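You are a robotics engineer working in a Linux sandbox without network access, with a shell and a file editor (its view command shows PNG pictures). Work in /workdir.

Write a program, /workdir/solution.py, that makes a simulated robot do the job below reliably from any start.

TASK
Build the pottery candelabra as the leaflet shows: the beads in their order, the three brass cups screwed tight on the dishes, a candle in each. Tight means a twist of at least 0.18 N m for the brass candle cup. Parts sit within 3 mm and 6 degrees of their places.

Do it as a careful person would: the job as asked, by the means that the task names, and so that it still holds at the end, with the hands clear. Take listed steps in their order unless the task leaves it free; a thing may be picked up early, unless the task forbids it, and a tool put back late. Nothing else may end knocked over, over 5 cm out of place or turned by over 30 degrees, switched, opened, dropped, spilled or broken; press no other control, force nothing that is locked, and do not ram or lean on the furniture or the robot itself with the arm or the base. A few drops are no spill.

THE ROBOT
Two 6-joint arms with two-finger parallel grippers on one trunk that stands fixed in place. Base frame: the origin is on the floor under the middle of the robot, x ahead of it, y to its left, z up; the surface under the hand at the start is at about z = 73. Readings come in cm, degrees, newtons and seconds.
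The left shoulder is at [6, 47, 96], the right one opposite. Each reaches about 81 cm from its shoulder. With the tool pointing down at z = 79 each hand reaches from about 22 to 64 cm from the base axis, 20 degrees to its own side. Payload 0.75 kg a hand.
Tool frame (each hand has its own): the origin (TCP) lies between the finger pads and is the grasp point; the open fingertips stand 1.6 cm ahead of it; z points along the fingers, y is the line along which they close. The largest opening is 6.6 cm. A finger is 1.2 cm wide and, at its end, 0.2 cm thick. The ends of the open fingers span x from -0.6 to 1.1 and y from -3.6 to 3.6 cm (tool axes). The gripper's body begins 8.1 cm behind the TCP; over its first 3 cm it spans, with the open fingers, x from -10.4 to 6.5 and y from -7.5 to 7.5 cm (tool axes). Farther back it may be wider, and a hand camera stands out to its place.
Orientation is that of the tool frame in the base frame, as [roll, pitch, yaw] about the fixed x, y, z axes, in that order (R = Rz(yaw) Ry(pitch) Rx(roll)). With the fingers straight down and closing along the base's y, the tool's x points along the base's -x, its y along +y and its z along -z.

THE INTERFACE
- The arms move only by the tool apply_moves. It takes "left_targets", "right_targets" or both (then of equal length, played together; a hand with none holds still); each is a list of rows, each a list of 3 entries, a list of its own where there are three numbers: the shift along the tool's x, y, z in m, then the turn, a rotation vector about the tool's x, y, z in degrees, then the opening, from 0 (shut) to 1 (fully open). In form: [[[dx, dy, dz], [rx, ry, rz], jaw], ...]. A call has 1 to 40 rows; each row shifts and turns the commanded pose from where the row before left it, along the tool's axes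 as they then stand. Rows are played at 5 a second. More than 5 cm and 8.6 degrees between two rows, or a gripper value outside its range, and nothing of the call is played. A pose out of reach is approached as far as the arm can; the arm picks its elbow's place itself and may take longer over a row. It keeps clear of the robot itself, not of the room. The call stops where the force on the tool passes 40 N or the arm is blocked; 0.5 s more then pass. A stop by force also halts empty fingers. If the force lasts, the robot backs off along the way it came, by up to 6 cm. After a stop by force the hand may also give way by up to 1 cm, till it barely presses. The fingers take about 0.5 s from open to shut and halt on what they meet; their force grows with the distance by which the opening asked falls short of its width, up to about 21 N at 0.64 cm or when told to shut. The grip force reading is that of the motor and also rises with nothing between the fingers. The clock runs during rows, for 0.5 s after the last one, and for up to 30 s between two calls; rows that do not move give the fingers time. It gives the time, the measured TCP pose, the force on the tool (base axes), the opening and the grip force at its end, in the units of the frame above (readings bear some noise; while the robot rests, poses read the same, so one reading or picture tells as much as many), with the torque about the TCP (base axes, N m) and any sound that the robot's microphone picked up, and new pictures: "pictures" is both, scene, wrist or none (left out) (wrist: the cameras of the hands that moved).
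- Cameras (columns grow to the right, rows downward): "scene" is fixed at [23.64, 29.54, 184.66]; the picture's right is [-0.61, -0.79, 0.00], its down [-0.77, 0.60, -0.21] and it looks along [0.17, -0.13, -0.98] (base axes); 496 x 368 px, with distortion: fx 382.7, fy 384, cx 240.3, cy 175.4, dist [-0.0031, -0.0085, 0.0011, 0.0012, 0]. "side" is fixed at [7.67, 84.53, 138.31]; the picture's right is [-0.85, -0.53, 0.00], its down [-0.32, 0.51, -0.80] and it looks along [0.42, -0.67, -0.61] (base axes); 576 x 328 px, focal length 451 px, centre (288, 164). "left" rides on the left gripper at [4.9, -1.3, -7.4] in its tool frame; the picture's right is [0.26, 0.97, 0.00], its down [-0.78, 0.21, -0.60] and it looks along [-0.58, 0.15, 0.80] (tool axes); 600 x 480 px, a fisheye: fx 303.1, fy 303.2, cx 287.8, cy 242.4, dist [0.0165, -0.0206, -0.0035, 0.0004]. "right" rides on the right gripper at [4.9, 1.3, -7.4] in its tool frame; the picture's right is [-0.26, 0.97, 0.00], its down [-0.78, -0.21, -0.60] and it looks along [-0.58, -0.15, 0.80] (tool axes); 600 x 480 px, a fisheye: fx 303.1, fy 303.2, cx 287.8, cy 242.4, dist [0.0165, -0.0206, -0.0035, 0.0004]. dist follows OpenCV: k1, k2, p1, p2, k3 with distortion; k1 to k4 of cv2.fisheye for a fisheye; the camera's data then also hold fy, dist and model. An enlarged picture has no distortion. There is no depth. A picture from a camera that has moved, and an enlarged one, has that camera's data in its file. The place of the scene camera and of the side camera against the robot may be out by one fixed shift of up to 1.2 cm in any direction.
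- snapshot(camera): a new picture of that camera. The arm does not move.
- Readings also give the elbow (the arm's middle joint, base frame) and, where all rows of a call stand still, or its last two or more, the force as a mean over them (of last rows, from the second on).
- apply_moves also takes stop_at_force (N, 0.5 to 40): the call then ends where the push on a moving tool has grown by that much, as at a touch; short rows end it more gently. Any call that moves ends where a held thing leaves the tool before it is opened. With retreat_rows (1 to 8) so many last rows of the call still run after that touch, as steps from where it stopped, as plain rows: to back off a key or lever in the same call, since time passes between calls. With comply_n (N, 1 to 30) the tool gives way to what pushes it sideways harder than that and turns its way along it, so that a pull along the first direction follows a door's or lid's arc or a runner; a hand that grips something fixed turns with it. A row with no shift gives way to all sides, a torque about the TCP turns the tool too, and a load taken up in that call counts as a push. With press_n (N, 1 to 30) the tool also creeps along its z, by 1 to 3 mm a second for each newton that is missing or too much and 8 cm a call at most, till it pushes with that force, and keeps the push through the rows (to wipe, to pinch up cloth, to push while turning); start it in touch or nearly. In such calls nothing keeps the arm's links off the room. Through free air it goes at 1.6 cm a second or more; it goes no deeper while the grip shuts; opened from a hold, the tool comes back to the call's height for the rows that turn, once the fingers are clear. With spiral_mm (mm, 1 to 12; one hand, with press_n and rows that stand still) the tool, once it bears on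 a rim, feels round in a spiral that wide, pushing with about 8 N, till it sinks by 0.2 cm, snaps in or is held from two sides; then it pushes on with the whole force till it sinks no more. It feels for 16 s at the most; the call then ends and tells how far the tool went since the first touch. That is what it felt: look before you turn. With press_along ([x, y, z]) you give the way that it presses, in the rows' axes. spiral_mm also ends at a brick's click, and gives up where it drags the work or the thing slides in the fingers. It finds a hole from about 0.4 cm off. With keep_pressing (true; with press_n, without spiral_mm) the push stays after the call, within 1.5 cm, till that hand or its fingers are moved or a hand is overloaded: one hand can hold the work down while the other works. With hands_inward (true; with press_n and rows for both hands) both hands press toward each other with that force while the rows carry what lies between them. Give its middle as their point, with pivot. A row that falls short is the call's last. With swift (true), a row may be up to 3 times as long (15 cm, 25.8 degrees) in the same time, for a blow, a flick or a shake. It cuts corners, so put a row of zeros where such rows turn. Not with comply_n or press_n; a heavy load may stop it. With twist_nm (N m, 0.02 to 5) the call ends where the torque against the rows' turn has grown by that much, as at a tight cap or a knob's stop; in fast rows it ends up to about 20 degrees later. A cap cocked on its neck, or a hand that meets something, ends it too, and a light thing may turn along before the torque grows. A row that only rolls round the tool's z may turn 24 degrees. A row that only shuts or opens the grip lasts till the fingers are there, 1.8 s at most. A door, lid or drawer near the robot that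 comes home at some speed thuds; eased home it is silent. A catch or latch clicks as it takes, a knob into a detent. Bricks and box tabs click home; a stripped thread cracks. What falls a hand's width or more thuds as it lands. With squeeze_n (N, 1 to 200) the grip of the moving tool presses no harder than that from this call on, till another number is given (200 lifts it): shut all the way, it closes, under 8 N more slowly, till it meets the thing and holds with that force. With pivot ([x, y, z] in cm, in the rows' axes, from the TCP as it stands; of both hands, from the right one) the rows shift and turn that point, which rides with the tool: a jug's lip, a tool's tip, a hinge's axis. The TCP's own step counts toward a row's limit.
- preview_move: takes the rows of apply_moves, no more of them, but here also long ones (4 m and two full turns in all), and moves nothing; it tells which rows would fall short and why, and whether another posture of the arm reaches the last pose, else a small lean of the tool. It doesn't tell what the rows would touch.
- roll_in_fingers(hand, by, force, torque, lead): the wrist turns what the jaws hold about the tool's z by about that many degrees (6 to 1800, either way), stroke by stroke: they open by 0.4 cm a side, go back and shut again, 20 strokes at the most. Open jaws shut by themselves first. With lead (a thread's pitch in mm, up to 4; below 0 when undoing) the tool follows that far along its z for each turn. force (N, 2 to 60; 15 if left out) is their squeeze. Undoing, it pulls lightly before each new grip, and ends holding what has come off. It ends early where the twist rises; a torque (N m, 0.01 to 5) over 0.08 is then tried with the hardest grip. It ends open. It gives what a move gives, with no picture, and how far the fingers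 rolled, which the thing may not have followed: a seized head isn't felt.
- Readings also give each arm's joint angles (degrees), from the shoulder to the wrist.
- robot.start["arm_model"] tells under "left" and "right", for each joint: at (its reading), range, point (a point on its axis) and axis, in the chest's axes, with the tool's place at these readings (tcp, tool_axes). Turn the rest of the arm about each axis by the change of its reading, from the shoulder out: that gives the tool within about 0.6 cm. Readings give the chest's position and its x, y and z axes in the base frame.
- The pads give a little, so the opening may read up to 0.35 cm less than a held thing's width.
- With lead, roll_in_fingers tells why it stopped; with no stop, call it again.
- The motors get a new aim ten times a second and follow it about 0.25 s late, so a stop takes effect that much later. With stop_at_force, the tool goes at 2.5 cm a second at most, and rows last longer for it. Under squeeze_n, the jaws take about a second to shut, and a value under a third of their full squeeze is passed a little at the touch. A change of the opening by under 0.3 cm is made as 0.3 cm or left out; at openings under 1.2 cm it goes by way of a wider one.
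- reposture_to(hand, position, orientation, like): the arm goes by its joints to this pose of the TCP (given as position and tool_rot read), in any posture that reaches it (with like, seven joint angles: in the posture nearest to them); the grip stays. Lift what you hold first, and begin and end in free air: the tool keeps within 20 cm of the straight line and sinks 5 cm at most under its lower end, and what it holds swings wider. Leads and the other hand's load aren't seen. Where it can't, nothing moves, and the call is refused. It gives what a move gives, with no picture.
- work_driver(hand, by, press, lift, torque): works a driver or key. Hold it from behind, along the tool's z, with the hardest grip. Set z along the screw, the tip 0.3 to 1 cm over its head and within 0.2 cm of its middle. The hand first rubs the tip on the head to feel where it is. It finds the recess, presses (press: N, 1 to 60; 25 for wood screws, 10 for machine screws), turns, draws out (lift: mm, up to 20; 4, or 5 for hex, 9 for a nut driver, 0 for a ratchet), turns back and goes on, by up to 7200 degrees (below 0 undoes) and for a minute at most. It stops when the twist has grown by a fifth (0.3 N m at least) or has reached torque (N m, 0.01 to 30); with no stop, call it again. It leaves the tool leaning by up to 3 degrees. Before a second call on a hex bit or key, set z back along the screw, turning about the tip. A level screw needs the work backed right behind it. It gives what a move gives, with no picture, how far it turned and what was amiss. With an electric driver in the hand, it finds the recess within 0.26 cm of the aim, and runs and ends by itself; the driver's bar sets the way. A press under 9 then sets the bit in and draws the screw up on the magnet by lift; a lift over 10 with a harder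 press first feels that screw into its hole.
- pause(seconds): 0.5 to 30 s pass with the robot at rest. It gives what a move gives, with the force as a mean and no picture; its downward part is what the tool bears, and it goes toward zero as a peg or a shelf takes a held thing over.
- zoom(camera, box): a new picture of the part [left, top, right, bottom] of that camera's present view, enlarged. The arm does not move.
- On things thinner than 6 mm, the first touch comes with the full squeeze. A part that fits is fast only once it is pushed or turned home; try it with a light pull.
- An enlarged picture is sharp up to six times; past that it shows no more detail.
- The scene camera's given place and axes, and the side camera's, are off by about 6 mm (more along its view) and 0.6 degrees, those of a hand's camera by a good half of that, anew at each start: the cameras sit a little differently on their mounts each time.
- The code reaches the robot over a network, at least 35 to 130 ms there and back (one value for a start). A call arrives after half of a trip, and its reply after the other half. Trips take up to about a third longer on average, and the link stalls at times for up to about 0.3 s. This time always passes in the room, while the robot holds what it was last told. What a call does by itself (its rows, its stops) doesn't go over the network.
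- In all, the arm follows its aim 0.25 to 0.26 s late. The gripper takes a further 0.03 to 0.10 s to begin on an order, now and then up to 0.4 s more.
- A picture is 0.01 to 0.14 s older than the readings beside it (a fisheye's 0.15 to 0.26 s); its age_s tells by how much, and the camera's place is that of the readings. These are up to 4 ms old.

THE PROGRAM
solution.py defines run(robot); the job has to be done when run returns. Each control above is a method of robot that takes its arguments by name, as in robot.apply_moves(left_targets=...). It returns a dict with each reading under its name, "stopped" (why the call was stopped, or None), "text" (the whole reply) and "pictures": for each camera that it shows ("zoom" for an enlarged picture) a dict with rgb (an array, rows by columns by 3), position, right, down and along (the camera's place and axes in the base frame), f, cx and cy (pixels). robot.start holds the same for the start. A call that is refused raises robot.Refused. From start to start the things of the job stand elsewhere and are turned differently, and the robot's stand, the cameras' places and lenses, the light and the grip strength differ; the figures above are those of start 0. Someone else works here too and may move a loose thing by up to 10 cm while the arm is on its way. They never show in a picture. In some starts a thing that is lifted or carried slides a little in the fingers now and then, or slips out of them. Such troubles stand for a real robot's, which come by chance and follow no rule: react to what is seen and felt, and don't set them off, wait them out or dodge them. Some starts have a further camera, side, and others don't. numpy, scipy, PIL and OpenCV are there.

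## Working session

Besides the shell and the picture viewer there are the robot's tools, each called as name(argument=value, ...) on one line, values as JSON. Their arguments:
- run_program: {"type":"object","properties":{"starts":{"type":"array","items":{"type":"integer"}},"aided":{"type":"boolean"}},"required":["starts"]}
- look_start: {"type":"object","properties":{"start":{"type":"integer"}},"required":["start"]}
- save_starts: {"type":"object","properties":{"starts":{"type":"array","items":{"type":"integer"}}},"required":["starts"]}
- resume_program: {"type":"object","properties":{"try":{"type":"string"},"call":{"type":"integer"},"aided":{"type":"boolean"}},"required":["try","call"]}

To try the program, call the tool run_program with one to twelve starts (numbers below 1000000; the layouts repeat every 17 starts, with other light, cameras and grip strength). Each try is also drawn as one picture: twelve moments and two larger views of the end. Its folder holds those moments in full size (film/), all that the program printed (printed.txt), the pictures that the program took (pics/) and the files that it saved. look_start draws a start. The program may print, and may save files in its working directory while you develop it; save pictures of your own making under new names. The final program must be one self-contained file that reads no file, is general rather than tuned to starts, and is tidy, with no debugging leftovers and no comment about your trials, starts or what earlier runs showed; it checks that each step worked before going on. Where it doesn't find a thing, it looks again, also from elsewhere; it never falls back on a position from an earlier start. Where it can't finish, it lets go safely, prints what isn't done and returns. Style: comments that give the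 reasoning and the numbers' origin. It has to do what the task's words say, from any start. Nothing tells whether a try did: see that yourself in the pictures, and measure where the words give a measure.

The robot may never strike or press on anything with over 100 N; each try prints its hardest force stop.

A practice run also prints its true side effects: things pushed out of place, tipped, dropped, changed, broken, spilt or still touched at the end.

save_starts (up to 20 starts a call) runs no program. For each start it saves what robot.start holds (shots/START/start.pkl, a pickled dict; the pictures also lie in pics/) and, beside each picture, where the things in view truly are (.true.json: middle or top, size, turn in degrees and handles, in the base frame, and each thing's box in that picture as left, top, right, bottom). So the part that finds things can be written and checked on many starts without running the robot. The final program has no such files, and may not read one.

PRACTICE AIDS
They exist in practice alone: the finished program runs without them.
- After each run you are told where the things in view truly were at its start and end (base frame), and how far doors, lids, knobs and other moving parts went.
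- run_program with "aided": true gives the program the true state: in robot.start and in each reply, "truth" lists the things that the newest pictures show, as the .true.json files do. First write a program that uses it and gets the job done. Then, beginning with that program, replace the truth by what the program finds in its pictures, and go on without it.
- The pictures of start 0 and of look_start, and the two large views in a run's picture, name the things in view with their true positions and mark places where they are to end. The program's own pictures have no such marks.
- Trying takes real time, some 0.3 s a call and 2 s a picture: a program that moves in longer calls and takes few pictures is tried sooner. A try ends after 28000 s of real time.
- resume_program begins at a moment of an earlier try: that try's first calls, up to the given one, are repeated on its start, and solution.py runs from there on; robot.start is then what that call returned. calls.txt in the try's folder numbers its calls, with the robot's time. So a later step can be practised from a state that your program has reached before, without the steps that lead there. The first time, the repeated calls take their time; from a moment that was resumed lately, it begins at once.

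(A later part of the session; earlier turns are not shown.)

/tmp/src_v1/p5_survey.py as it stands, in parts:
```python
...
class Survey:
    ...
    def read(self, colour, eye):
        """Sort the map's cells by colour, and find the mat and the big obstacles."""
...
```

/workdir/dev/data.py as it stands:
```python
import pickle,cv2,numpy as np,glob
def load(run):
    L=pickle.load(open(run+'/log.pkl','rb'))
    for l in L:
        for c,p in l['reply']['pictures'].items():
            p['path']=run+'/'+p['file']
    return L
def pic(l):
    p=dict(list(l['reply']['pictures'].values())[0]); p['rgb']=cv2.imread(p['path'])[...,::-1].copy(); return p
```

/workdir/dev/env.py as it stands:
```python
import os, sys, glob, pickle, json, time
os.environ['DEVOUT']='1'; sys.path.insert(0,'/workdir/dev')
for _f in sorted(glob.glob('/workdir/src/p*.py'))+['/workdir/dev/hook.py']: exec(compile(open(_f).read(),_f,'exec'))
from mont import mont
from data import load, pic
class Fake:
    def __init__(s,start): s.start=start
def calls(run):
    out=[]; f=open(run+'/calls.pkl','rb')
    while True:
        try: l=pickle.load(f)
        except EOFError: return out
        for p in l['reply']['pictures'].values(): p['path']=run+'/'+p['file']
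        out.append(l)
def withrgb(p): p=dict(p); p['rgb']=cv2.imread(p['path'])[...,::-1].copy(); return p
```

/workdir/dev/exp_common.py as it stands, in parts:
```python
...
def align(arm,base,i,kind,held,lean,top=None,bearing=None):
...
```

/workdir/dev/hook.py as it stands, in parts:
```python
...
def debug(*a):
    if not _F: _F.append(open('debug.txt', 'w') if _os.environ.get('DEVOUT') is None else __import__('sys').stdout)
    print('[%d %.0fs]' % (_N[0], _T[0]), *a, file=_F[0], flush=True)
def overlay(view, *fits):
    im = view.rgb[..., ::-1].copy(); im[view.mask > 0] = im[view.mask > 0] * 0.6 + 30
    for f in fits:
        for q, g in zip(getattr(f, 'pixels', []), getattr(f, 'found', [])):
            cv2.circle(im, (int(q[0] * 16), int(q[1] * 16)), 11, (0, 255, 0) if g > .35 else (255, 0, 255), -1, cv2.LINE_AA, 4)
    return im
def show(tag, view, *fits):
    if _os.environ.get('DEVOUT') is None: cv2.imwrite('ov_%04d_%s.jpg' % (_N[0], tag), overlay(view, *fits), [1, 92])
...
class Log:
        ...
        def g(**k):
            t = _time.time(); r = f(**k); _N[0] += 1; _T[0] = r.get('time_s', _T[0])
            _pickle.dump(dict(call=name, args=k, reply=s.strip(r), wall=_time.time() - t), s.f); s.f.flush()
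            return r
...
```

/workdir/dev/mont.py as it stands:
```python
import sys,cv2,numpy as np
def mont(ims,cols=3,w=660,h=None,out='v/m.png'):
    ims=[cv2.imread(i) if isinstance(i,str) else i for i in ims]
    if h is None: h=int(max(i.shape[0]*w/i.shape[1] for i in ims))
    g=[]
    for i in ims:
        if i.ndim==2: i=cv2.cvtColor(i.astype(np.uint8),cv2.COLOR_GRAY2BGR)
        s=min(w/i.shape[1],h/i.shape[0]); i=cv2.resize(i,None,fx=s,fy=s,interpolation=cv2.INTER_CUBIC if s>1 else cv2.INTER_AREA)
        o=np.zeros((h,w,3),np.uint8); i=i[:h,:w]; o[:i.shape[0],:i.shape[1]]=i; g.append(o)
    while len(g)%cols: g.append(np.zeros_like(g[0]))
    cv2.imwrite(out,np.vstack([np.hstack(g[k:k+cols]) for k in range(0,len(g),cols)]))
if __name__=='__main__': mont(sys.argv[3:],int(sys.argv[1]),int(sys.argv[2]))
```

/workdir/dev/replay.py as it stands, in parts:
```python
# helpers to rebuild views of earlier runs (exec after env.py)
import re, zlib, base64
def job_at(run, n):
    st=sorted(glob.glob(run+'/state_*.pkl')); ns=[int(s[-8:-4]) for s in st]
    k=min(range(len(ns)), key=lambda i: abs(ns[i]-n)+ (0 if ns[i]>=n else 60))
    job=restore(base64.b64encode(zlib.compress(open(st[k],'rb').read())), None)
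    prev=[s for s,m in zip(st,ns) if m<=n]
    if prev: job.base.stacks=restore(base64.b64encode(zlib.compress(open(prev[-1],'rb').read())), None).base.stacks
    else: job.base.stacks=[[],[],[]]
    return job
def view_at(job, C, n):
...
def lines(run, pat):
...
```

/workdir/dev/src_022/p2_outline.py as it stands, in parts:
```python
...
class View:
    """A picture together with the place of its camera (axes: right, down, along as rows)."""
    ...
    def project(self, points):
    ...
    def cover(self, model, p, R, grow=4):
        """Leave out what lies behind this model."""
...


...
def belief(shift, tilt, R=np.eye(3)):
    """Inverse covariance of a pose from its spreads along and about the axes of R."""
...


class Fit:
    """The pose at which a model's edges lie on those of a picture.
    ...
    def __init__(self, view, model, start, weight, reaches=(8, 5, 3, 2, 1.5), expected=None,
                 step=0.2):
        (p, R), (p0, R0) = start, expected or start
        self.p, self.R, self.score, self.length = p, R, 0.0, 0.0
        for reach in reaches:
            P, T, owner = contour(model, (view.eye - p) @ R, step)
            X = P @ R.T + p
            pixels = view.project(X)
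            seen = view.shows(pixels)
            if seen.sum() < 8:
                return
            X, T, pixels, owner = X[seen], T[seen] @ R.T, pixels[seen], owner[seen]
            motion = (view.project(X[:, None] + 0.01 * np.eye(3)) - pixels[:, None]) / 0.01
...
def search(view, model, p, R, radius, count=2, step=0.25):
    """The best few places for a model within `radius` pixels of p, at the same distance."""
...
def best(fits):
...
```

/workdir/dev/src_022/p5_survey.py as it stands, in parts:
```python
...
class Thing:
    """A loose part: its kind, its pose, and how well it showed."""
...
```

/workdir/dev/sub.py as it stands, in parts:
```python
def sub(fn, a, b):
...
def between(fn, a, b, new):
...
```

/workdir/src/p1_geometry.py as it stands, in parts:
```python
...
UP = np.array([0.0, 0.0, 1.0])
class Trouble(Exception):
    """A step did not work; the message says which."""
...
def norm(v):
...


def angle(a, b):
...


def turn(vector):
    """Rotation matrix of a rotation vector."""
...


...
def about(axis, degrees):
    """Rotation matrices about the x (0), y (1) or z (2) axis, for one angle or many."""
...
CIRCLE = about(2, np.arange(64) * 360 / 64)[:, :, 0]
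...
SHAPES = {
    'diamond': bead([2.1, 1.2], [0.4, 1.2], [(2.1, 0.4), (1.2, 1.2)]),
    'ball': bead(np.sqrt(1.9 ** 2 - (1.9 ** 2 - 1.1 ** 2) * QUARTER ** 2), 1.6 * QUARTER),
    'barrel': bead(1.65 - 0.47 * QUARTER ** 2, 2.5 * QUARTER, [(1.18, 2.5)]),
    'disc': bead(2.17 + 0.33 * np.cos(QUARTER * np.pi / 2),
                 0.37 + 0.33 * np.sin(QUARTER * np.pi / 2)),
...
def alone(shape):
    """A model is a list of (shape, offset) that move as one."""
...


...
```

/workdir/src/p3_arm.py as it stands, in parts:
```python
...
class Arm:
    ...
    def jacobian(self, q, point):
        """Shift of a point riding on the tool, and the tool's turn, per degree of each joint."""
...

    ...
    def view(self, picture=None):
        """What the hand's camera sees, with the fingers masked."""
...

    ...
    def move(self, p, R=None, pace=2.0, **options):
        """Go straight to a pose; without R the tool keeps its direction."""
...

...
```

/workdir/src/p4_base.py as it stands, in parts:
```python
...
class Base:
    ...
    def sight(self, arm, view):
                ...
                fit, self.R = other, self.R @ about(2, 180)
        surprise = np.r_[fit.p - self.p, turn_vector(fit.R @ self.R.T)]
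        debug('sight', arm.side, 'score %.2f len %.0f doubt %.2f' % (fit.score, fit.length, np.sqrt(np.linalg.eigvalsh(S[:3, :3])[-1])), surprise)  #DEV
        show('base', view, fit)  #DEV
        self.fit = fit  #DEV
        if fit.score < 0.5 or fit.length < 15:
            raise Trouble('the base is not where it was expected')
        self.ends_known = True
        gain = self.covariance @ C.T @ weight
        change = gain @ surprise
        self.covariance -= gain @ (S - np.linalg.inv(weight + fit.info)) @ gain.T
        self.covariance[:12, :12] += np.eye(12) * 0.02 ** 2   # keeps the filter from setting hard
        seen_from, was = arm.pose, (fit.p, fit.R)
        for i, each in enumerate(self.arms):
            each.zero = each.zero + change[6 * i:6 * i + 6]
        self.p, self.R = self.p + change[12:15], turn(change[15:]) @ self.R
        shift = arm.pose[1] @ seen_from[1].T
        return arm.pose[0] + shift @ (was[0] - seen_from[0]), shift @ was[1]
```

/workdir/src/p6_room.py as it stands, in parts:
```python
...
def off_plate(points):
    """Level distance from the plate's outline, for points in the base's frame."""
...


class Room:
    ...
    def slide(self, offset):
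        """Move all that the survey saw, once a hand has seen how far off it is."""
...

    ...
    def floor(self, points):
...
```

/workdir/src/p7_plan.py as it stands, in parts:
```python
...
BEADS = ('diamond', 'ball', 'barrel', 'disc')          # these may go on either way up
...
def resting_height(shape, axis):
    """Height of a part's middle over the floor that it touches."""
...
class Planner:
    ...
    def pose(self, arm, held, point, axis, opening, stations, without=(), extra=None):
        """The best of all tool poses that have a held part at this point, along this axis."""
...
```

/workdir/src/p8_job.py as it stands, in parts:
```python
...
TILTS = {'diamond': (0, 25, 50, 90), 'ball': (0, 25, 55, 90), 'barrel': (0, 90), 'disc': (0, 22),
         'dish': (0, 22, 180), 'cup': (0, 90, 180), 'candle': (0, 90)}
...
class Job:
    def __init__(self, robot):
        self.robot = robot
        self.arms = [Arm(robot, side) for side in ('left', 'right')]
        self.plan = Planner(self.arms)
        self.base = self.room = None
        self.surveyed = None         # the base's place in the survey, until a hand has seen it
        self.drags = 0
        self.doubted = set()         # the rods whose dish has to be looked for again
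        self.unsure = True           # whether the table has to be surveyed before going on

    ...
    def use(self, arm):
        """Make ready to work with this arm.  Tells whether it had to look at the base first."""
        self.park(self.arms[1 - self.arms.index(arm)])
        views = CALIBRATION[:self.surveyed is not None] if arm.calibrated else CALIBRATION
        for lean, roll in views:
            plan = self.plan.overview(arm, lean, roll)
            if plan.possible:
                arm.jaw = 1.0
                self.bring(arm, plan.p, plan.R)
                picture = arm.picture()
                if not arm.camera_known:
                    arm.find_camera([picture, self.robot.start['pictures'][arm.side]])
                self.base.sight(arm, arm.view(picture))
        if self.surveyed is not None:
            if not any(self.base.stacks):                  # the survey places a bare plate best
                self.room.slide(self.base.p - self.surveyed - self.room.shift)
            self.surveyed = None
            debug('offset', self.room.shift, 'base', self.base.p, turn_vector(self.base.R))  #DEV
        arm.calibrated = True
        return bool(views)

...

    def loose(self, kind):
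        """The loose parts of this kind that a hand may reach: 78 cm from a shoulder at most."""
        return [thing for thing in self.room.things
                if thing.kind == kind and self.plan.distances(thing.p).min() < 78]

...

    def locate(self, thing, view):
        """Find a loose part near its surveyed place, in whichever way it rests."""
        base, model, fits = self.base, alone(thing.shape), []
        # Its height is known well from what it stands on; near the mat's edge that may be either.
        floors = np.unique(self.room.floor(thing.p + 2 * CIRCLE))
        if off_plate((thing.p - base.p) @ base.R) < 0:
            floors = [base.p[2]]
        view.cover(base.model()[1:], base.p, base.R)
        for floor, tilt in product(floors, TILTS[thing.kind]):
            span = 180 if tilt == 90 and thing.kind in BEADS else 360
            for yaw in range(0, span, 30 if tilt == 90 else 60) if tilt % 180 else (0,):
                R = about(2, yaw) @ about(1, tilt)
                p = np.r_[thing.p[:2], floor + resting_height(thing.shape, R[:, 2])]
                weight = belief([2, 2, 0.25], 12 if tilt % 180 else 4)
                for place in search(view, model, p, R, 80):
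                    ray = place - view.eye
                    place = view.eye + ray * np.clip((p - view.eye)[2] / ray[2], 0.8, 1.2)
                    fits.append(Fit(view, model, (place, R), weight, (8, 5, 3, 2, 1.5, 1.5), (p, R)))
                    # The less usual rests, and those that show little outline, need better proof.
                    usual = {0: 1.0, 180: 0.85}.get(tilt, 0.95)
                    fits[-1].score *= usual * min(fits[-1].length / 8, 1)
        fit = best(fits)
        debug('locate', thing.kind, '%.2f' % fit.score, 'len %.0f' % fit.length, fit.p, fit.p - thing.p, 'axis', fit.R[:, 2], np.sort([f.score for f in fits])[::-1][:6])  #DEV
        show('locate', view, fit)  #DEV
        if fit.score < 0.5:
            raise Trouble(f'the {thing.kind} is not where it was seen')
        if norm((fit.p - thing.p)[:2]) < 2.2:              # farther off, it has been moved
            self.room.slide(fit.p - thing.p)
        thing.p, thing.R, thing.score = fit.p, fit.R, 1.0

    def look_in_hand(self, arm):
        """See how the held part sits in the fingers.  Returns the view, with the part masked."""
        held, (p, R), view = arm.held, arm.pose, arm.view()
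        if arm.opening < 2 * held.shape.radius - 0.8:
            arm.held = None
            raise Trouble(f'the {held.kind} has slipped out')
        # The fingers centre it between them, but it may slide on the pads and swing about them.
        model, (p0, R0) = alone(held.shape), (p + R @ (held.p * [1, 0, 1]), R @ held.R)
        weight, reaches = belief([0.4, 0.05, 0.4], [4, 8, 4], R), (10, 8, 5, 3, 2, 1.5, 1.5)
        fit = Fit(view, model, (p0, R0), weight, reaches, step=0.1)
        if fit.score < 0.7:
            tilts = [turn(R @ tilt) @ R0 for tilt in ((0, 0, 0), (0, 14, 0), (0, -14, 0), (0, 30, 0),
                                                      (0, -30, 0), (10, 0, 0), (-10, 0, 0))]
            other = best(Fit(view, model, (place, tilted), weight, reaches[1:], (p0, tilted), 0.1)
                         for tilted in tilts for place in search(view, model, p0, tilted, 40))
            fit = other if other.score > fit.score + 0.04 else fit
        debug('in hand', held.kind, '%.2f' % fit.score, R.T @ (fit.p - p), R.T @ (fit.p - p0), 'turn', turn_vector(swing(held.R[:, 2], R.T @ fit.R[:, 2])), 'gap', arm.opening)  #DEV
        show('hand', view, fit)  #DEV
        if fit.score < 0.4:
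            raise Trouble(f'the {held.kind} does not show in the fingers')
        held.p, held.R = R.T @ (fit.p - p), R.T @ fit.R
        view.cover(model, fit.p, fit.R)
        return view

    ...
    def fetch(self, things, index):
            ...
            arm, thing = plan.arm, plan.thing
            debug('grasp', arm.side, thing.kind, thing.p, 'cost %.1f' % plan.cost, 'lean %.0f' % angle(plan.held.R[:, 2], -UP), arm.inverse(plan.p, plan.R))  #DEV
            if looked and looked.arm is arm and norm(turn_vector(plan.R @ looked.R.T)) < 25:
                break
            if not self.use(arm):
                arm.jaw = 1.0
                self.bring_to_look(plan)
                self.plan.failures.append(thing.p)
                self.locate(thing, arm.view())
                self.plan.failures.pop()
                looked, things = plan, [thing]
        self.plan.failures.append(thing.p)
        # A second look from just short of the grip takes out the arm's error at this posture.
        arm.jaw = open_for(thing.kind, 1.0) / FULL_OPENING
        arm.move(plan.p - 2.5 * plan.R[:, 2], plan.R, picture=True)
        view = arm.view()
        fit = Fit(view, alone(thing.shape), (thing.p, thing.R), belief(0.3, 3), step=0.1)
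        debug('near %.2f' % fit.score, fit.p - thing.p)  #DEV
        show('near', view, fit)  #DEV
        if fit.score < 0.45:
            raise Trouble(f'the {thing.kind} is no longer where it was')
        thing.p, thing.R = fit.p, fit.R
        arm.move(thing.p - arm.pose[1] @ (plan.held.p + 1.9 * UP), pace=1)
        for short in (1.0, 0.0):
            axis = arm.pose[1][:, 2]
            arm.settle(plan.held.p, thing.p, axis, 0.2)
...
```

View /workdir/v/m.png

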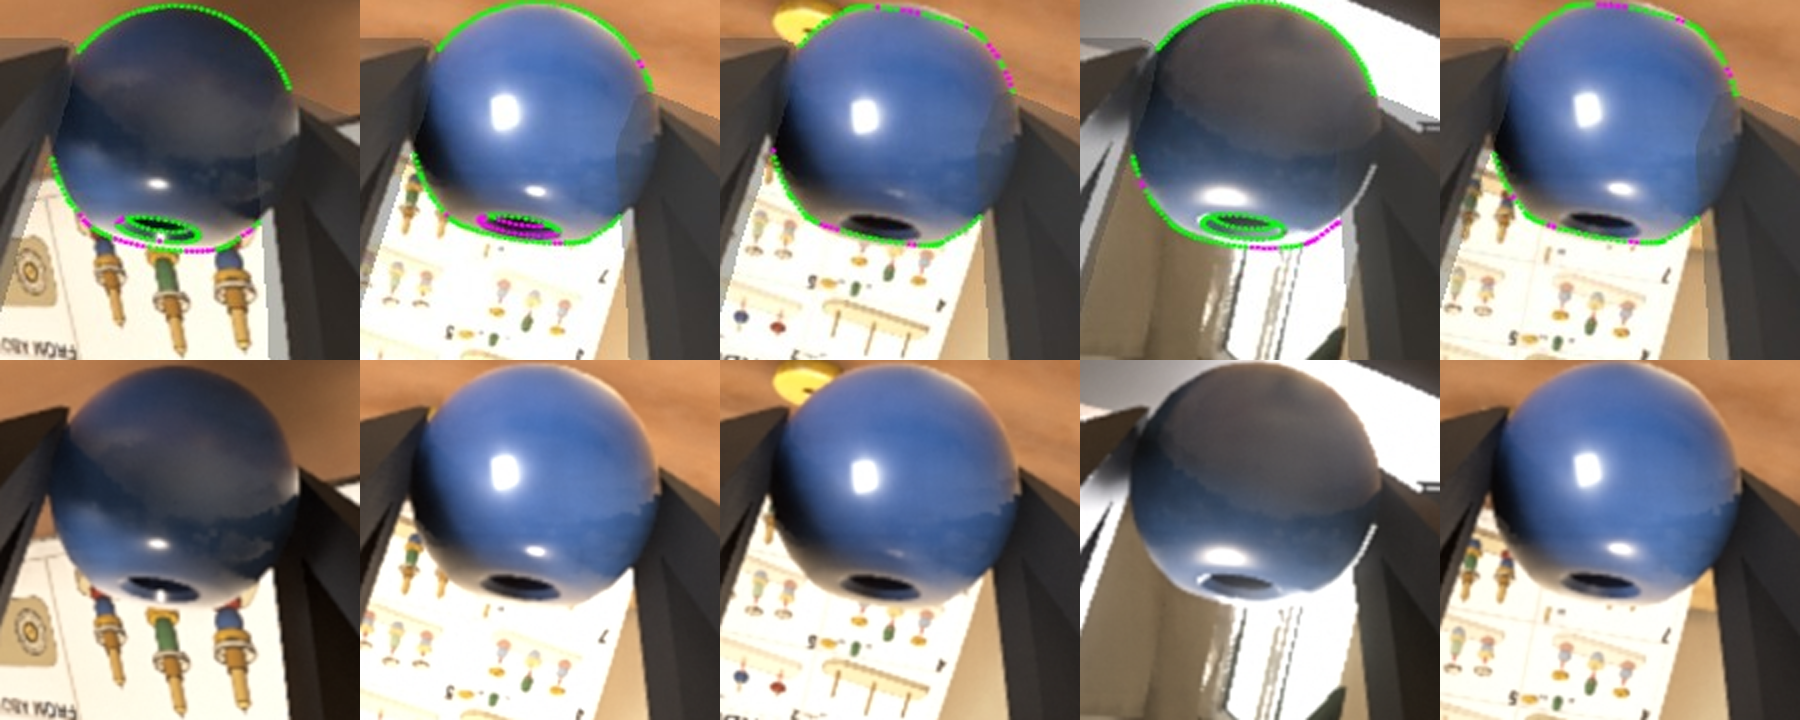

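```bash
cd /workdir && cp -r src dev/src_024 && cat dev/sub.py && python - <<'E'
exec(open('/workdir/dev/sub.py').read())
# --- Kalman: known heights
sub(4, """        gain = self.covariance @ C.T @ weight
        change = gain @ surprise
        self.covariance -= gain @ (S - np.linalg.inv(weight + fit.info)) @ gain.T
        self.covariance[:12, :12] += np.eye(12) * 0.02 ** 2   # keeps the filter from setting hard
        seen_from, was = arm.pose, (fit.p, fit.R)
        for i, each in enumerate(self.arms):
            each.zero = each.zero + change[6 * i:6 * i + 6]
        self.p, self.R = self.p + change[12:15], turn(change[15:]) @ self.R
        shift = arm.pose[1] @ seen_from[1].T
        return arm.pose[0] + shift @ (was[0] - seen_from[0]), shift @ was[1]
""", """        gain = self.covariance @ C.T @ weight
        self.covariance -= gain @ (S - np.linalg.inv(weight + fit.info)) @ gain.T
        self.covariance[:12, :12] += np.eye(12) * 0.02 ** 2   # keeps the filter from setting hard
        return self.correct(gain @ surprise, arm, fit)

    def level(self, arm, fit, height):
        \"\"\"Learn from a part whose true height is known.  Returns its pose, corrected.\"\"\"
        C = np.zeros((3, 6))
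        C[self.arms.index(arm)] = arm.jacobian(arm.q, fit.p)[2]
        shared = self.covariance @ C.ravel()
        gain = shared / (shared @ C.ravel() + 0.25 ** 2)      # play and fit leave some 0.25 cm
        self.covariance -= np.outer(gain, shared)
        return self.correct(gain * (height - fit.p[2]), arm, fit)

    def correct(self, change, arm, fit):
        \"\"\"Change the zeros and the base's pose, and with them a pose that this arm has seen.\"\"\"
        p, R = arm.pose
        for i, each in enumerate(self.arms):
            each.zero = each.zero + change[6 * i:6 * i + 6]
        self.p, self.R = self.p + change[12:15], turn(change[15:]) @ self.R
        shift = arm.pose[1] @ R.T
        return arm.pose[0] + shift @ (fit.p - p), shift @ fit.R
""")
E
cat > dev/t31.py <<'E'
# does feeding known heights into the filter predict later heights?
exec(open('dev/env.py').read()); exec(open('dev/replay.py').read())
D=pickle.load(open('dev/loc.pkl','rb'))
def mkview(d):
    v=View(withrgb(d['pic']),d['eye'],d['axes']); v.mask=np.unpackbits(d['mask']).reshape(v.mask.shape); return v
out=[]
for run in sorted(set(d['run'] for d in D)):
    if '024' not in run: continue
    job=job_at(run,10**4); cov=job.base.covariance.copy(); x=np.zeros(18); row=[]
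    for d in D:
        if d['run']!=run: continue
        sh=SHAPES[d['kind']]; model=alone(sh); v=mkview(d); fits=[]
        for up in (-.7,0,.7):
            p=np.r_[d['prior'][:2],d['floor']+sh.half+up]
            for place in search(v,model,p,np.eye(3),80):
                ray=place-v.eye; q=v.eye+ray*np.clip((p-v.eye)[2]/ray[2],.8,1.2)
                fits.append(Fit(v,model,(q,np.eye(3)),belief([2,2,.35],4),(8,5,3,2,1.5,1.5),(p,np.eye(3))))
        f=best(fits)
        if f.score<max(.6,d['score']-.05) or f.R[2,2]<.997 or len(np.unique(job.room.floor(f.p+3*CIRCLE)))>1: continue
        arm=job.arms[d['side']=='right']; C=np.zeros((3,6)); C[int(d['side']=='right')]=arm.jacobian(d['q'],f.p)[2]; C=C.ravel()
        e=f.p[2]-d['floor']-sh.half; pe=e+C@x; s=cov@C; g=s/(s@C+.25**2); row.append('%s%.1f/%.1f(%.1f)'%(d['side'][0],e,pe,np.sqrt(s@C))); x-=g*pe; cov-=np.outer(g,s); out.append((e,pe))
    print(run[-3:],' '.join(row))
out=np.array(out); print(np.sqrt((out**2).mean(0)),np.abs(out).max(0))
E
python dev/t31.py
```

```text
def sub(fn, a, b):
    import glob
    fn=glob.glob('/workdir/src/p%s_*.py'%fn)[0] if isinstance(fn,int) else fn
    s=open(fn).read(); assert s.count(a)==1, (fn, a[:60], s.count(a)); open(fn,'w').write(s.replace(a,b))
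def between(fn, a, b, new):
    import glob
    fn=glob.glob('/workdir/src/p%s_*.py'%fn)[0]
    s=open(fn).read(); i=s.index(a); j=s.index(b,i) if b else len(s); open(fn,'w').write(s[:i]+new+s[j:])
206 r-0.4/-0.4(0.1) r-0.2/-0.2(0.1) r-0.2/-0.1(0.1) l-0.5/-0.4(0.1) l-0.6/-0.5(0.1) r-0.4/-0.3(0.1) r-0.2/-0.0(0.1) r-0.2/-0.2(0.0) l-0.1/-0.0(0.1) r-0.2/-0.1(0.1) r-0.2/-0.0(0.1) l-0.1/0.1(0.1) l-0.0/0.2(0.1) r0.3/0.4(0.0) r0.2/0.3(0.0) l-0.0/0.2(0.1) l0.0/0.1(0.1) r0.2/0.3(0.1)
207 l-0.6/-0.6(0.2) l-0.8/-0.7(0.1) r-0.4/-0.3(0.1) l-0.7/-0.4(0.1) l-0.6/-0.2(0.1) l-0.6/-0.2(0.1) l-0.6/-0.1(0.1) l-0.6/-0.1(0.1) l-0.2/0.2(0.1) l-0.7/-0.2(0.1) l-0.7/-0.3(0.1) r-0.2/0.0(0.1) r-0.2/0.1(0.1) l-0.2/0.1(0.0) r-0.2/0.0(0.1) r-0.3/-0.1(0.1) l-0.3/0.0(0.1) r-0.3/0.0(0.1) l-0.0/0.4(0.1) r-0.3/0.0(0.1) l0.0/0.4(0.1) r-0.2/0.0(0.1) l-0.3/0.1(0.1) l-0.1/0.2(0.0)
213 l-0.1/-0.1(0.1) r0.0/0.0(0.1) l-0.1/-0.1(0.1) l-0.4/-0.3(0.1) l-0.0/0.1(0.1) l0.1/0.2(0.1) r-0.1/-0.1(0.1) r-0.1/-0.0(0.1) l0.4/0.5(0.1) l0.3/0.3(0.1) r0.3/0.3(0.1) r0.2/0.2(0.1) l0.2/0.2(0.1) l0.2/0.1(0.1) l0.2/0.2(0.1)
214 r0.0/0.0(0.1) r0.2/0.1(0.1) r-0.3/-0.3(0.1) r0.2/0.2(0.1) r-0.2/-0.2(0.1) l0.2/0.2(0.1) r0.1/0.1(0.1) l0.3/0.3(0.1) r0.3/0.3(0.0) l0.4/0.3(0.1) l0.5/0.3(0.1) r0.4/0.3(0.1)
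215 r-0.0/-0.0(0.1) r-0.1/-0.1(0.1) r-0.1/-0.1(0.1) l-0.1/-0.1(0.1) l0.2/0.2(0.1) r-0.1/-0.1(0.1) r-0.1/-0.0(0.1) r-0.1/-0.0(0.1) l0.2/0.2(0.1) l0.3/0.3(0.1) r0.3/0.3(0.1) r0.3/0.3(0.1) l0.3/0.2(0.1)
216 l-0.2/-0.2(0.1) r-0.1/-0.0(0.1) l-0.5/-0.4(0.1) l-0.6/-0.5(0.1) r-0.5/-0.4(0.1) r-0.2/-0.1(0.1) l-0.4/-0.2(0.1) r-0.3/-0.2(0.1) l0.0/0.2(0.1) r0.1/0.3(0.1) r0.1/0.2(0.1) r0.3/0.4(0.1) r-0.0/0.1(0.1)
217 r-0.2/-0.2(0.1) l0.0/0.0(0.1) l-0.0/-0.0(0.1) l-0.3/-0.2(0.1) r-0.5/-0.4(0.1) l-0.8/-0.8(0.1) l0.0/0.2(0.1) r-0.0/0.2(0.1) r-0.2/-0.0(0.1) l0.2/0.3(0.1) r-0.3/-0.1(0.1) r-0.4/-0.3(0.1) r-0.2/0.0(0.1) r-0.2/-0.0(0.1) r-0.2/-0.1(0.1) l-0.1/-0.0(0.1) l-0.0/0.1(0.1)
218 l0.1/0.1(0.1) r0.9/0.8(0.1) l0.4/0.2(0.2) l0.4/0.2(0.1) l0.2/0.0(0.1) l0.4/0.1(0.1) l0.2/0.1(0.1) r1.0/0.7(0.1) l0.5/0.2(0.1) l0.5/0.1(0.1) l0.5/0.2(0.1) r0.7/0.3(0.1) r1.2/0.8(0.1) r0.7/0.2(0.1) r0.8/0.2(0.1) r1.0/0.5(0.1) r0.8/0.1(0.1) r1.0/0.4(0.1) r0.7/0.0(0.1) r0.9/0.3(0.1) r0.8/0.3(0.1) l0.6/0.2(0.1) l0.3/-0.1(0.1) r0.9/0.3(0.1)
219 r-0.2/-0.2(0.1) r-0.4/-0.3(0.2) l-0.3/-0.3(0.1) l-0.3/-0.2(0.1) r-0.3/-0.1(0.1) r-0.2/-0.0(0.1) r-0.2/-0.1(0.1) l-0.2/-0.1(0.1) r-0.2/-0.0(0.1) r-0.1/-0.1(0.0) l-0.1/0.1(0.1) l0.1/0.3(0.1) r0.2/0.4(0.1) r-0.0/0.2(0.1)
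220 r0.1/0.1(0.1) l-0.2/-0.2(0.1) l-0.0/-0.0(0.1) l-0.4/-0.4(0.1) l-0.3/-0.2(0.1) l-0.3/-0.2(0.1) l-0.2/-0.1(0.1) r0.3/0.4(0.1) l-0.1/-0.0(0.1) r0.2/0.2(0.1) r0.5/0.5(0.1) r0.5/0.4(0.1) r0.3/0.2(0.1) r0.5/0.4(0.1) l0.3/0.3(0.1) r0.5/0.4(0.1) r0.6/0.4(0.1) r0.5/0.3(0.1) l0.2/0.2(0.1) l0.0/0.0(0.1)
[0.39 0.27] [1.17 0.85]
```

```bash
cd /workdir && cp dev/src_024/p4_base.py src/ && python - <<'E'
exec(open('/workdir/dev/sub.py').read())
between(8, "    def locate(self, thing, view):", "    def look_in_hand(self, arm):", '''    def locate(self, thing, view):
        """Find a loose part near its surveyed place, in whichever way it rests.

        Its true height follows from what it stands on.  Returns how much higher the arm sees
        it, which far from the base can be a centimetre either way.
        """
        base, model, fits = self.base, alone(thing.shape), []
        floors = self.room.floor(thing.p + 2 * CIRCLE)     # near the mat's edge it may be either
        if off_plate((thing.p - base.p) @ base.R) < 0:
            floors = [base.p[2]]
        view.cover(base.model()[1:], base.p, base.R)
        heights = np.arange(min(floors) - 0.7, max(floors) + 1.0, 0.7)
        for height, tilt in product(heights, TILTS[thing.kind]):
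            span = 180 if tilt == 90 and thing.kind in BEADS else 360
            for yaw in range(0, span, 30 if tilt == 90 else 60) if tilt % 180 else (0,):
                R = about(2, yaw) @ about(1, tilt)
                p = np.r_[thing.p[:2], height + resting_height(thing.shape, R[:, 2])]
                weight = belief([2, 2, 0.3], 12 if tilt % 180 else 4)
                for place in search(view, model, p, R, 80):
                    ray = place - view.eye
                    place = view.eye + ray * np.clip((p - view.eye)[2] / ray[2], 0.8, 1.2)
                    fit = Fit(view, model, (place, R), weight, (8, 5, 3, 2, 1.5, 1.5), (p, R))
                    # The less usual rests, and those that show little outline, need better proof.
                    fit.score *= {0: 1.0, 180: 0.85}.get(tilt, 0.95) * min(fit.length / 8, 1)
                    fits.append(fit)
        fit = best(fits)
        debug('locate', thing.kind, '%.2f' % fit.score, 'len %.0f' % fit.length, fit.p, fit.p - thing.p, 'axis', fit.R[:, 2], np.sort([f.score for f in fits])[::-1][:6])  #DEV
        show('locate', view, fit)  #DEV
        self.fits = fits  #DEV
        if fit.score < 0.5:
            raise Trouble(f'the {thing.kind} is not where it was seen')
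        if thing.score < 1:
            self.align(self.room.shift + fit.p - thing.p)
        foot = fit.p[2] - resting_height(thing.shape, fit.R[:, 2])
        error = foot - np.clip(foot, min(floors), max(floors))
        thing.p, thing.R, thing.score = fit.p - error * UP, fit.R, 1.0
        return error

''')
sub(8, """    def loose(self, kind):""", '''    def align(self, offset):
        """Move all that the survey saw to where the hands mostly find it, given one more offset."""
        self.offsets.append(offset)
        self.room.slide(np.median(self.offsets, axis=0) - self.room.shift)

    def loose(self, kind):''')
sub(8, "                self.room.slide(self.base.p - self.surveyed - self.room.shift)\n", "                self.align(self.base.p - self.surveyed)\n")
sub(8, "        self.drags = 0\n", "        self.offsets = []            # where the hands found things, less where the survey saw them\n        self.drags = 0\n")
sub(8, "                self.locate(thing, arm.view())\n", "                error = self.locate(thing, arm.view()) * UP\n")
sub(8, "        arm.move(plan.p - 2.5 * plan.R[:, 2], plan.R, picture=True)\n        view = arm.view()\n        fit = Fit(view, alone(thing.shape), (thing.p, thing.R), belief(0.3, 3), step=0.1)\n        debug('near %.2f' % fit.score, fit.p - thing.p)",
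       "        arm.move(plan.p + error - 2.5 * plan.R[:, 2], plan.R, picture=True)\n        view = arm.view()\n        fit = Fit(view, alone(thing.shape), (thing.p + error, thing.R), belief(0.3, 3), step=0.1)\n        debug('near %.2f' % fit.score, fit.p - thing.p - error)")
sub(8, "                looked, things = plan, [thing]\n", "                looked, things = plan, [thing]\n        else:\n            raise Trouble(f'no grip on the {thing.kind} will do')\n")
sub(8, "            fit = other if other.score > fit.score + 0.04 else fit\n",
 """            # A tilt that merely turns the hole out of sight leaves less to be found.
            if other.score > fit.score + 0.04 and other.found.sum() > 0.9 * fit.found.sum():
                fit = other
""")
sub(2, "        self.p, self.R, self.score, self.length = p, R, 0.0, 0.0\n", "        self.p, self.R, self.score, self.length, self.found = p, R, 0.0, 0.0, np.zeros(1)\n")
E
cat > dev/t32.py <<'E'
exec(open('dev/env.py').read()); exec(open('dev/replay.py').read())
D=pickle.load(open('dev/loc.pkl','rb'))
def mkview(d):
    v=View(withrgb(d['pic']),d['eye'],d['axes']); v.mask=np.unpackbits(d['mask']).reshape(v.mask.shape); return v
_d=debug; debug=lambda *a:None
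part=int(sys.argv[1]); res=[]
for run in sorted(set(d['run'] for d in D))[part::2]:
    job=job_at(run,10**4); job.offsets=[]; job.align=lambda o:None
    for d in D:
        if d['run']!=run: continue
        job.base.p,job.base.R,job.base.stacks=d['base']; t=Thing(d['kind'],d['prior'].copy(),np.eye(3),.8); t0=time.time()
        try: e=job.locate(t,mkview(d))
        except Trouble: e=np.nan
        f=best(job.fits); others=[g.score for g in job.fits if angle(g.R[:,2],f.R[:,2])>30 and not (d['kind'] in BEADS and angle(g.R[:,2],f.R[:,2])>150)]
        odd=norm(f.p-d['p'])>.6 or min(angle(f.R[:,2],d['axis']),180 if d['kind'] not in BEADS else angle(-f.R[:,2],d['axis']))>8 or f.score<.6 or max(others,default=0)>f.score-.05 or abs(e)>.9
        res.append((d['kind'],f.score,max(others,default=0),e,time.time()-t0))
        if odd: print(run[5:],d['n'],d['kind'],'was %.2f'%d['score'],d['p'],d['axis'],'now %.2f (%.2f)'%(f.score,max(others,default=0)),f.p,f.R[:,2],'err %.2f'%e,flush=True)
pickle.dump(res,open('dev/t32_%d.pkl'%part,'wb')); print(len(res),np.mean([r[4] for r in res]))
E
(OMP_NUM_THREADS=1 timeout 570 python dev/t32.py 0 > /tmp/a0 2>&1 & OMP_NUM_THREADS=1 timeout 570 python dev/t32.py 1 > /tmp/a1 2>&1; wait); cat /tmp/a0 /tmp/a1
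```

```text
022_start0 269 disc was 0.56 [ 33.42 -11.56  75.11] [0.45 0.   0.89] now 0.55 (0.28) [ 31.35 -11.32  74.8 ] [0.5  0.   0.87] err 0.07
022_start0 270 disc was 0.37 [28.11 -7.44 74.46] [ 0.18 -0.43  0.88] now 0.40 (0.37) [28.17 -7.28 73.79] [-0.41 -0.01  0.91] err nan
022_start0 283 disc was 0.22 [ 32.02 -13.52  75.28] [-0.11 -0.17  0.98] now 0.24 (0.22) [ 33.73 -12.95  74.87] [0.23 0.27 0.94] err nan
022_start26 139 ball was 0.69 [36.38 30.18 74.48] [ 0.02  1.   -0.03] now 0.82 (0.69) [36.77 30.15 73.86] [-0.02 -0.    1.  ] err -0.77
022_start4 516 cup was 0.72 [ 29.38 -22.44  74.51] [ 0.23  0.1  -0.97] now 0.76 (0.59) [ 29.05 -22.6   74.54] [-0.01 -0.02  1.  ] err 0.04
022_start4 517 cup was 0.62 [ 28.98 -22.61  74.65] [-0.11 -0.1  -0.99] now 0.85 (0.53) [ 29.1  -22.47  74.38] [0.01 0.02 1.  ] err -0.13
022_start4 591 cup was 0.76 [ 44.66 -17.34  75.51] [ 0.21  0.01 -0.98] now 0.82 (0.49) [ 44.46 -17.32  75.17] [-0.01 -0.01  1.  ] err -0.23
022_start4 592 cup was 0.79 [ 44.35 -17.27  75.69] [-0.19  0.1  -0.98] now 0.82 (0.57) [ 44.39 -17.34  75.25] [ 0.09 -0.02  1.  ] err -0.22
022_start6 143 ball was 0.70 [30.38 34.83 74.36] [-0.03  0.05  1.  ] now 0.80 (0.63) [30.39 35.31 73.77] [0.01 0.02 1.  ] err -0.85
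022_start6 313 cup was 0.51 [51.8  45.63 74.84] [-0.01  0.02  1.  ] now 0.83 (0.55) [51.45 45.47 75.75] [-0.03 -0.    1.  ] err 0.34
022_start6 325 cup was 0.59 [51.22 45.44 75.05] [ 0.21  0.05 -0.98] now 0.85 (0.55) [50.73 45.18 75.77] [-0.02 -0.01  1.  ] err 0.36
022_start6 326 cup was 0.75 [50.74 45.1  76.13] [-0.17 -0.08 -0.98] now 0.82 (0.67) [50.78 45.11 75.77] [0.09 0.05 1.  ] err 0.29
022_start6 327 cup was 0.62 [50.99 45.7  76.2 ] [ 0.09  0.05 -0.99] now 0.87 (0.57) [50.8  45.32 75.7 ] [-0.    0.02  1.  ] err 0.30
022_start6 476 cup was 0.59 [51.73 45.3  75.04] [ 0.21  0.04 -0.98] now 0.84 (0.58) [51.1  45.06 75.91] [-0.02 -0.    1.  ] err 0.51
022_start6 477 cup was 0.78 [51.26 44.99 76.23] [-0.12 -0.1  -0.99] now 0.82 (0.65) [51.36 45.07 76.08] [0.01 0.02 1.  ] err 0.68
022_start6 478 cup was 0.57 [51.5  45.19 75.16] [-0.01 -0.99 -0.16] now 0.86 (0.59) [51.3  45.19 75.83] [-0.02  0.02  1.  ] err 0.42
024_start206 17 diamond was 0.84 [35.92  4.56 74.1 ] [-0.    0.01  1.  ] now 0.83 (0.53) [35.25  4.88 73.89] [0.   0.01 1.  ] err -0.33
024_start215 17 diamond was 0.79 [38.04  1.84 74.57] [-0.48 -0.01  0.88] now 0.78 (0.47) [38.81  1.22 74.65] [-0.48  0.    0.88] err 0.00
024_start219 124 ball was 0.85 [ 55.95 -59.41  74.83] [0.07 0.8  0.59] now 0.75 (0.73) [ 55.91 -59.4   74.76] [-0.86  0.5   0.02] err -0.14
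024_start219 125 ball was 0.76 [ 55.94 -59.42  74.81] [0.04 0.82 0.57] now 0.79 (0.72) [ 55.89 -59.46  74.14] [0.13 0.81 0.57] err -0.78
024_start219 336 cup was 0.75 [64.5  12.93 75.25] [-0.01 -0.01  1.  ] now 0.75 (0.71) [64.5  12.93 75.24] [-0.   -0.01  1.  ] err -0.15
216 1.4413268731700049
022_start3 425 cup was 0.59 [24.02 -0.29 73.8 ] [ 0.01 -0.    1.  ] now 0.78 (0.53) [23.91  0.04 74.68] [0.   0.02 1.  ] err 0.18
022_start3 453 cup was 0.59 [23.75 -0.53 74.27] [-0.01 -0.09 -1.  ] now 0.64 (0.54) [24.19  0.34 74.89] [-0.01  0.02  1.  ] err 0.39
022_start3 454 cup was 0.64 [24.22  0.25 73.68] [-0.01  0.01  1.  ] now 0.91 (0.69) [24.25  0.23 74.71] [-0.03  0.05  1.  ] err 0.17
022_start5 599 cup was 0.76 [23.56 -0.76 74.9 ] [-0.05 -0.16 -0.99] now 0.81 (0.56) [23.61 -0.6  74.61] [-0.  0.  1.] err 0.13
022_start5 600 cup was 0.66 [23.59 -0.56 73.66] [-0. -0.  1.] now 0.92 (0.68) [23.61 -0.59 74.63] [-0.01 -0.01  1.  ] err 0.14
022_start5 678 cup was 0.67 [ 31.66 -48.93  74.21] [ 0.96  0.   -0.27] now 0.67 (0.63) [ 31.9  -49.87  75.02] [ 0.96  0.   -0.26] err 0.32
022_start7 330 cup was 0.55 [54.36 36.18 73.7 ] [-0.02  0.02  1.  ] now 0.84 (0.50) [54.04 36.11 74.78] [-0.02 -0.    1.  ] err 0.28
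024_start216 160 disc was 0.67 [61.09 -2.48 74.65] [ 0.03 -0.01  1.  ] now 0.90 (0.00) [61.42 -2.04 74.39] [0.02 0.01 1.  ] err -0.26
024_start216 579 candle was 0.84 [64.18 23.03 74.9 ] [ 0.37  0.93 -0.07] now 0.84 (0.81) [64.21 23.03 74.89] [ 0.36  0.93 -0.06] err -0.18
024_start216 581 candle was 0.81 [64.15 23.02 74.95] [ 0.35  0.93 -0.09] now 0.81 (0.80) [64.18 23.   74.94] [ 0.35  0.93 -0.09] err -0.19
024_start216 583 candle was 0.80 [64.19 23.01 74.85] [0.29 0.95 0.08] now 0.80 (0.80) [64.22 22.99 74.84] [0.29 0.95 0.08] err -0.32
024_start218 114 ball was 0.80 [ 31.54 -12.43  74.84] [ 0.03 -0.01  1.  ] now 0.82 (0.74) [ 31.85 -12.87  74.24] [-0.   -0.01  1.  ] err -0.37
024_start218 176 disc was 0.88 [65.06 49.49 74.83] [0.02 0.   1.  ] now 0.88 (0.00) [65.02 49.47 74.8 ] [0.02 0.   1.  ] err 1.06
024_start218 266 dish was 0.75 [ 62.11 -23.15  75.51] [-0.02 -0.01  1.  ] now 0.77 (0.48) [ 62.16 -23.21  75.54] [-0.02 -0.    1.  ] err 0.95
024_start218 446 cup was 0.73 [ 59.36 -40.02  74.19] [0.99 0.14 0.  ] now 0.77 (0.73) [ 58.93 -37.79  75.21] [-0.    0.03  1.  ] err 0.70
024_start218 447 cup was 0.61 [ 59.16 -37.41  74.43] [ 0.   -0.01  1.  ] now 0.87 (0.56) [ 58.79 -37.48  75.64] [-0.02 -0.01  1.  ] err 1.14
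024_start218 448 cup was 0.61 [ 59.56 -38.59  74.57] [-0.01  0.04  1.  ] now 0.71 (0.70) [ 60.32 -39.72  73.82] [-0.78 -0.63  0.01] err -0.54
024_start218 462 cup was 0.67 [ 59.57 -39.66  74.3 ] [-0.97 -0.25 -0.05] now 0.80 (0.67) [ 58.84 -37.75  75.25] [-0.01  0.03  1.  ] err 0.74
024_start218 463 cup was 0.71 [ 59.15 -37.88  74.27] [-0.08  0.01  1.  ] now 0.92 (0.59) [ 58.8  -37.72  75.51] [-0.03  0.02  1.  ] err 0.99
024_start218 465 cup was 0.65 [ 59.14 -39.98  74.28] [-1.   -0.03 -0.01] now 0.75 (0.70) [ 58.96 -37.76  75.25] [-0.    0.04  1.  ] err 0.74
024_start218 466 cup was 0.63 [ 59.19 -37.86  74.49] [ 0.03 -0.    1.  ] now 0.88 (0.62) [ 58.8  -37.78  75.51] [-0.02  0.02  1.  ] err 1.00
024_start218 467 cup was 0.72 [ 59.23 -39.71  74.34] [-1.   -0.1  -0.01] now 0.79 (0.72) [ 58.92 -37.82  75.21] [0.   0.03 1.  ] err 0.69
024_start218 525 cup was 0.24 [ 58.15 -34.29  74.52] [0.01 0.03 1.  ] now 0.29 (0.28) [ 60.72 -29.94  75.48] [ 0.57  0.78 -0.28] err nan
024_start218 538 cup was 0.60 [ 60.02 -38.89  74.3 ] [ 0.73  0.68 -0.01] now 0.76 (0.64) [ 58.75 -37.71  75.37] [-0.01  0.01  1.  ] err 0.88
024_start218 539 cup was 0.55 [ 59.26 -37.73  74.45] [-0.    0.03  1.  ] now 0.84 (0.57) [ 59.1  -37.6   75.52] [-0.08  0.03  1.  ] err 0.95
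024_start218 631 candle was 0.72 [54.73 -9.98 77.9 ] [-0.01 -0.03  1.  ] now 0.72 (0.50) [ 54.7  -10.54  78.15] [-0.02 -0.02  1.  ] err 0.82
224 1.461519055068493
```

```bash
cd /workdir && cat > dev/t33.py <<'E'
exec(open('dev/env.py').read()); exec(open('dev/replay.py').read())
D=pickle.load(open('dev/loc.pkl','rb'))
def mkview(d):
    v=View(withrgb(d['pic']),d['eye'],d['axes']); v.mask=np.unpackbits(d['mask']).reshape(v.mask.shape); return v
debug=lambda *a:None
ims=[]
for spec in sys.argv[1:]:
    r,n=spec.split(':'); d=[d for d in D if d['run'].endswith(r) and d['n']==int(n)][0]
    job=job_at(d['run'],10**4); job.align=lambda o:None
    job.base.p,job.base.R,job.base.stacks=d['base']; t=Thing(d['kind'],d['prior'].copy(),np.eye(3),.8); v=mkview(d)
    try: job.locate(t,v)
    except Trouble: pass
    f=best(job.fits); g=best([g for g in job.fits if angle(g.R[:,2],f.R[:,2])>30 and not (d['kind'] in BEADS and angle(g.R[:,2],f.R[:,2])>150)])
    u,w=v.project(f.p).astype(int); col=[]
    for x in (f,g,None):
        im=overlay(v,x) if x else v.rgb[...,::-1]; im=np.pad(im,((100,100),(100,100),(0,0)))[w+35:w+165,u+35:u+165]; im=cv2.resize(im,(300,300),interpolation=cv2.INTER_CUBIC)
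        if x: cv2.putText(im,'%.2f L%.0f d%.1f'%(x.score,x.length,norm((x.p-d['prior'])[:2])),(3,15),0,.55,(255,255,255),1)
        col.append(im)
    ims.append(np.vstack(col))
cv2.imwrite('v/m.png',np.hstack(ims))
E
python dev/t33.py 218:448 219:124 219:125 022_start5:678 216:579 219:336
```

```text
(no output)
```

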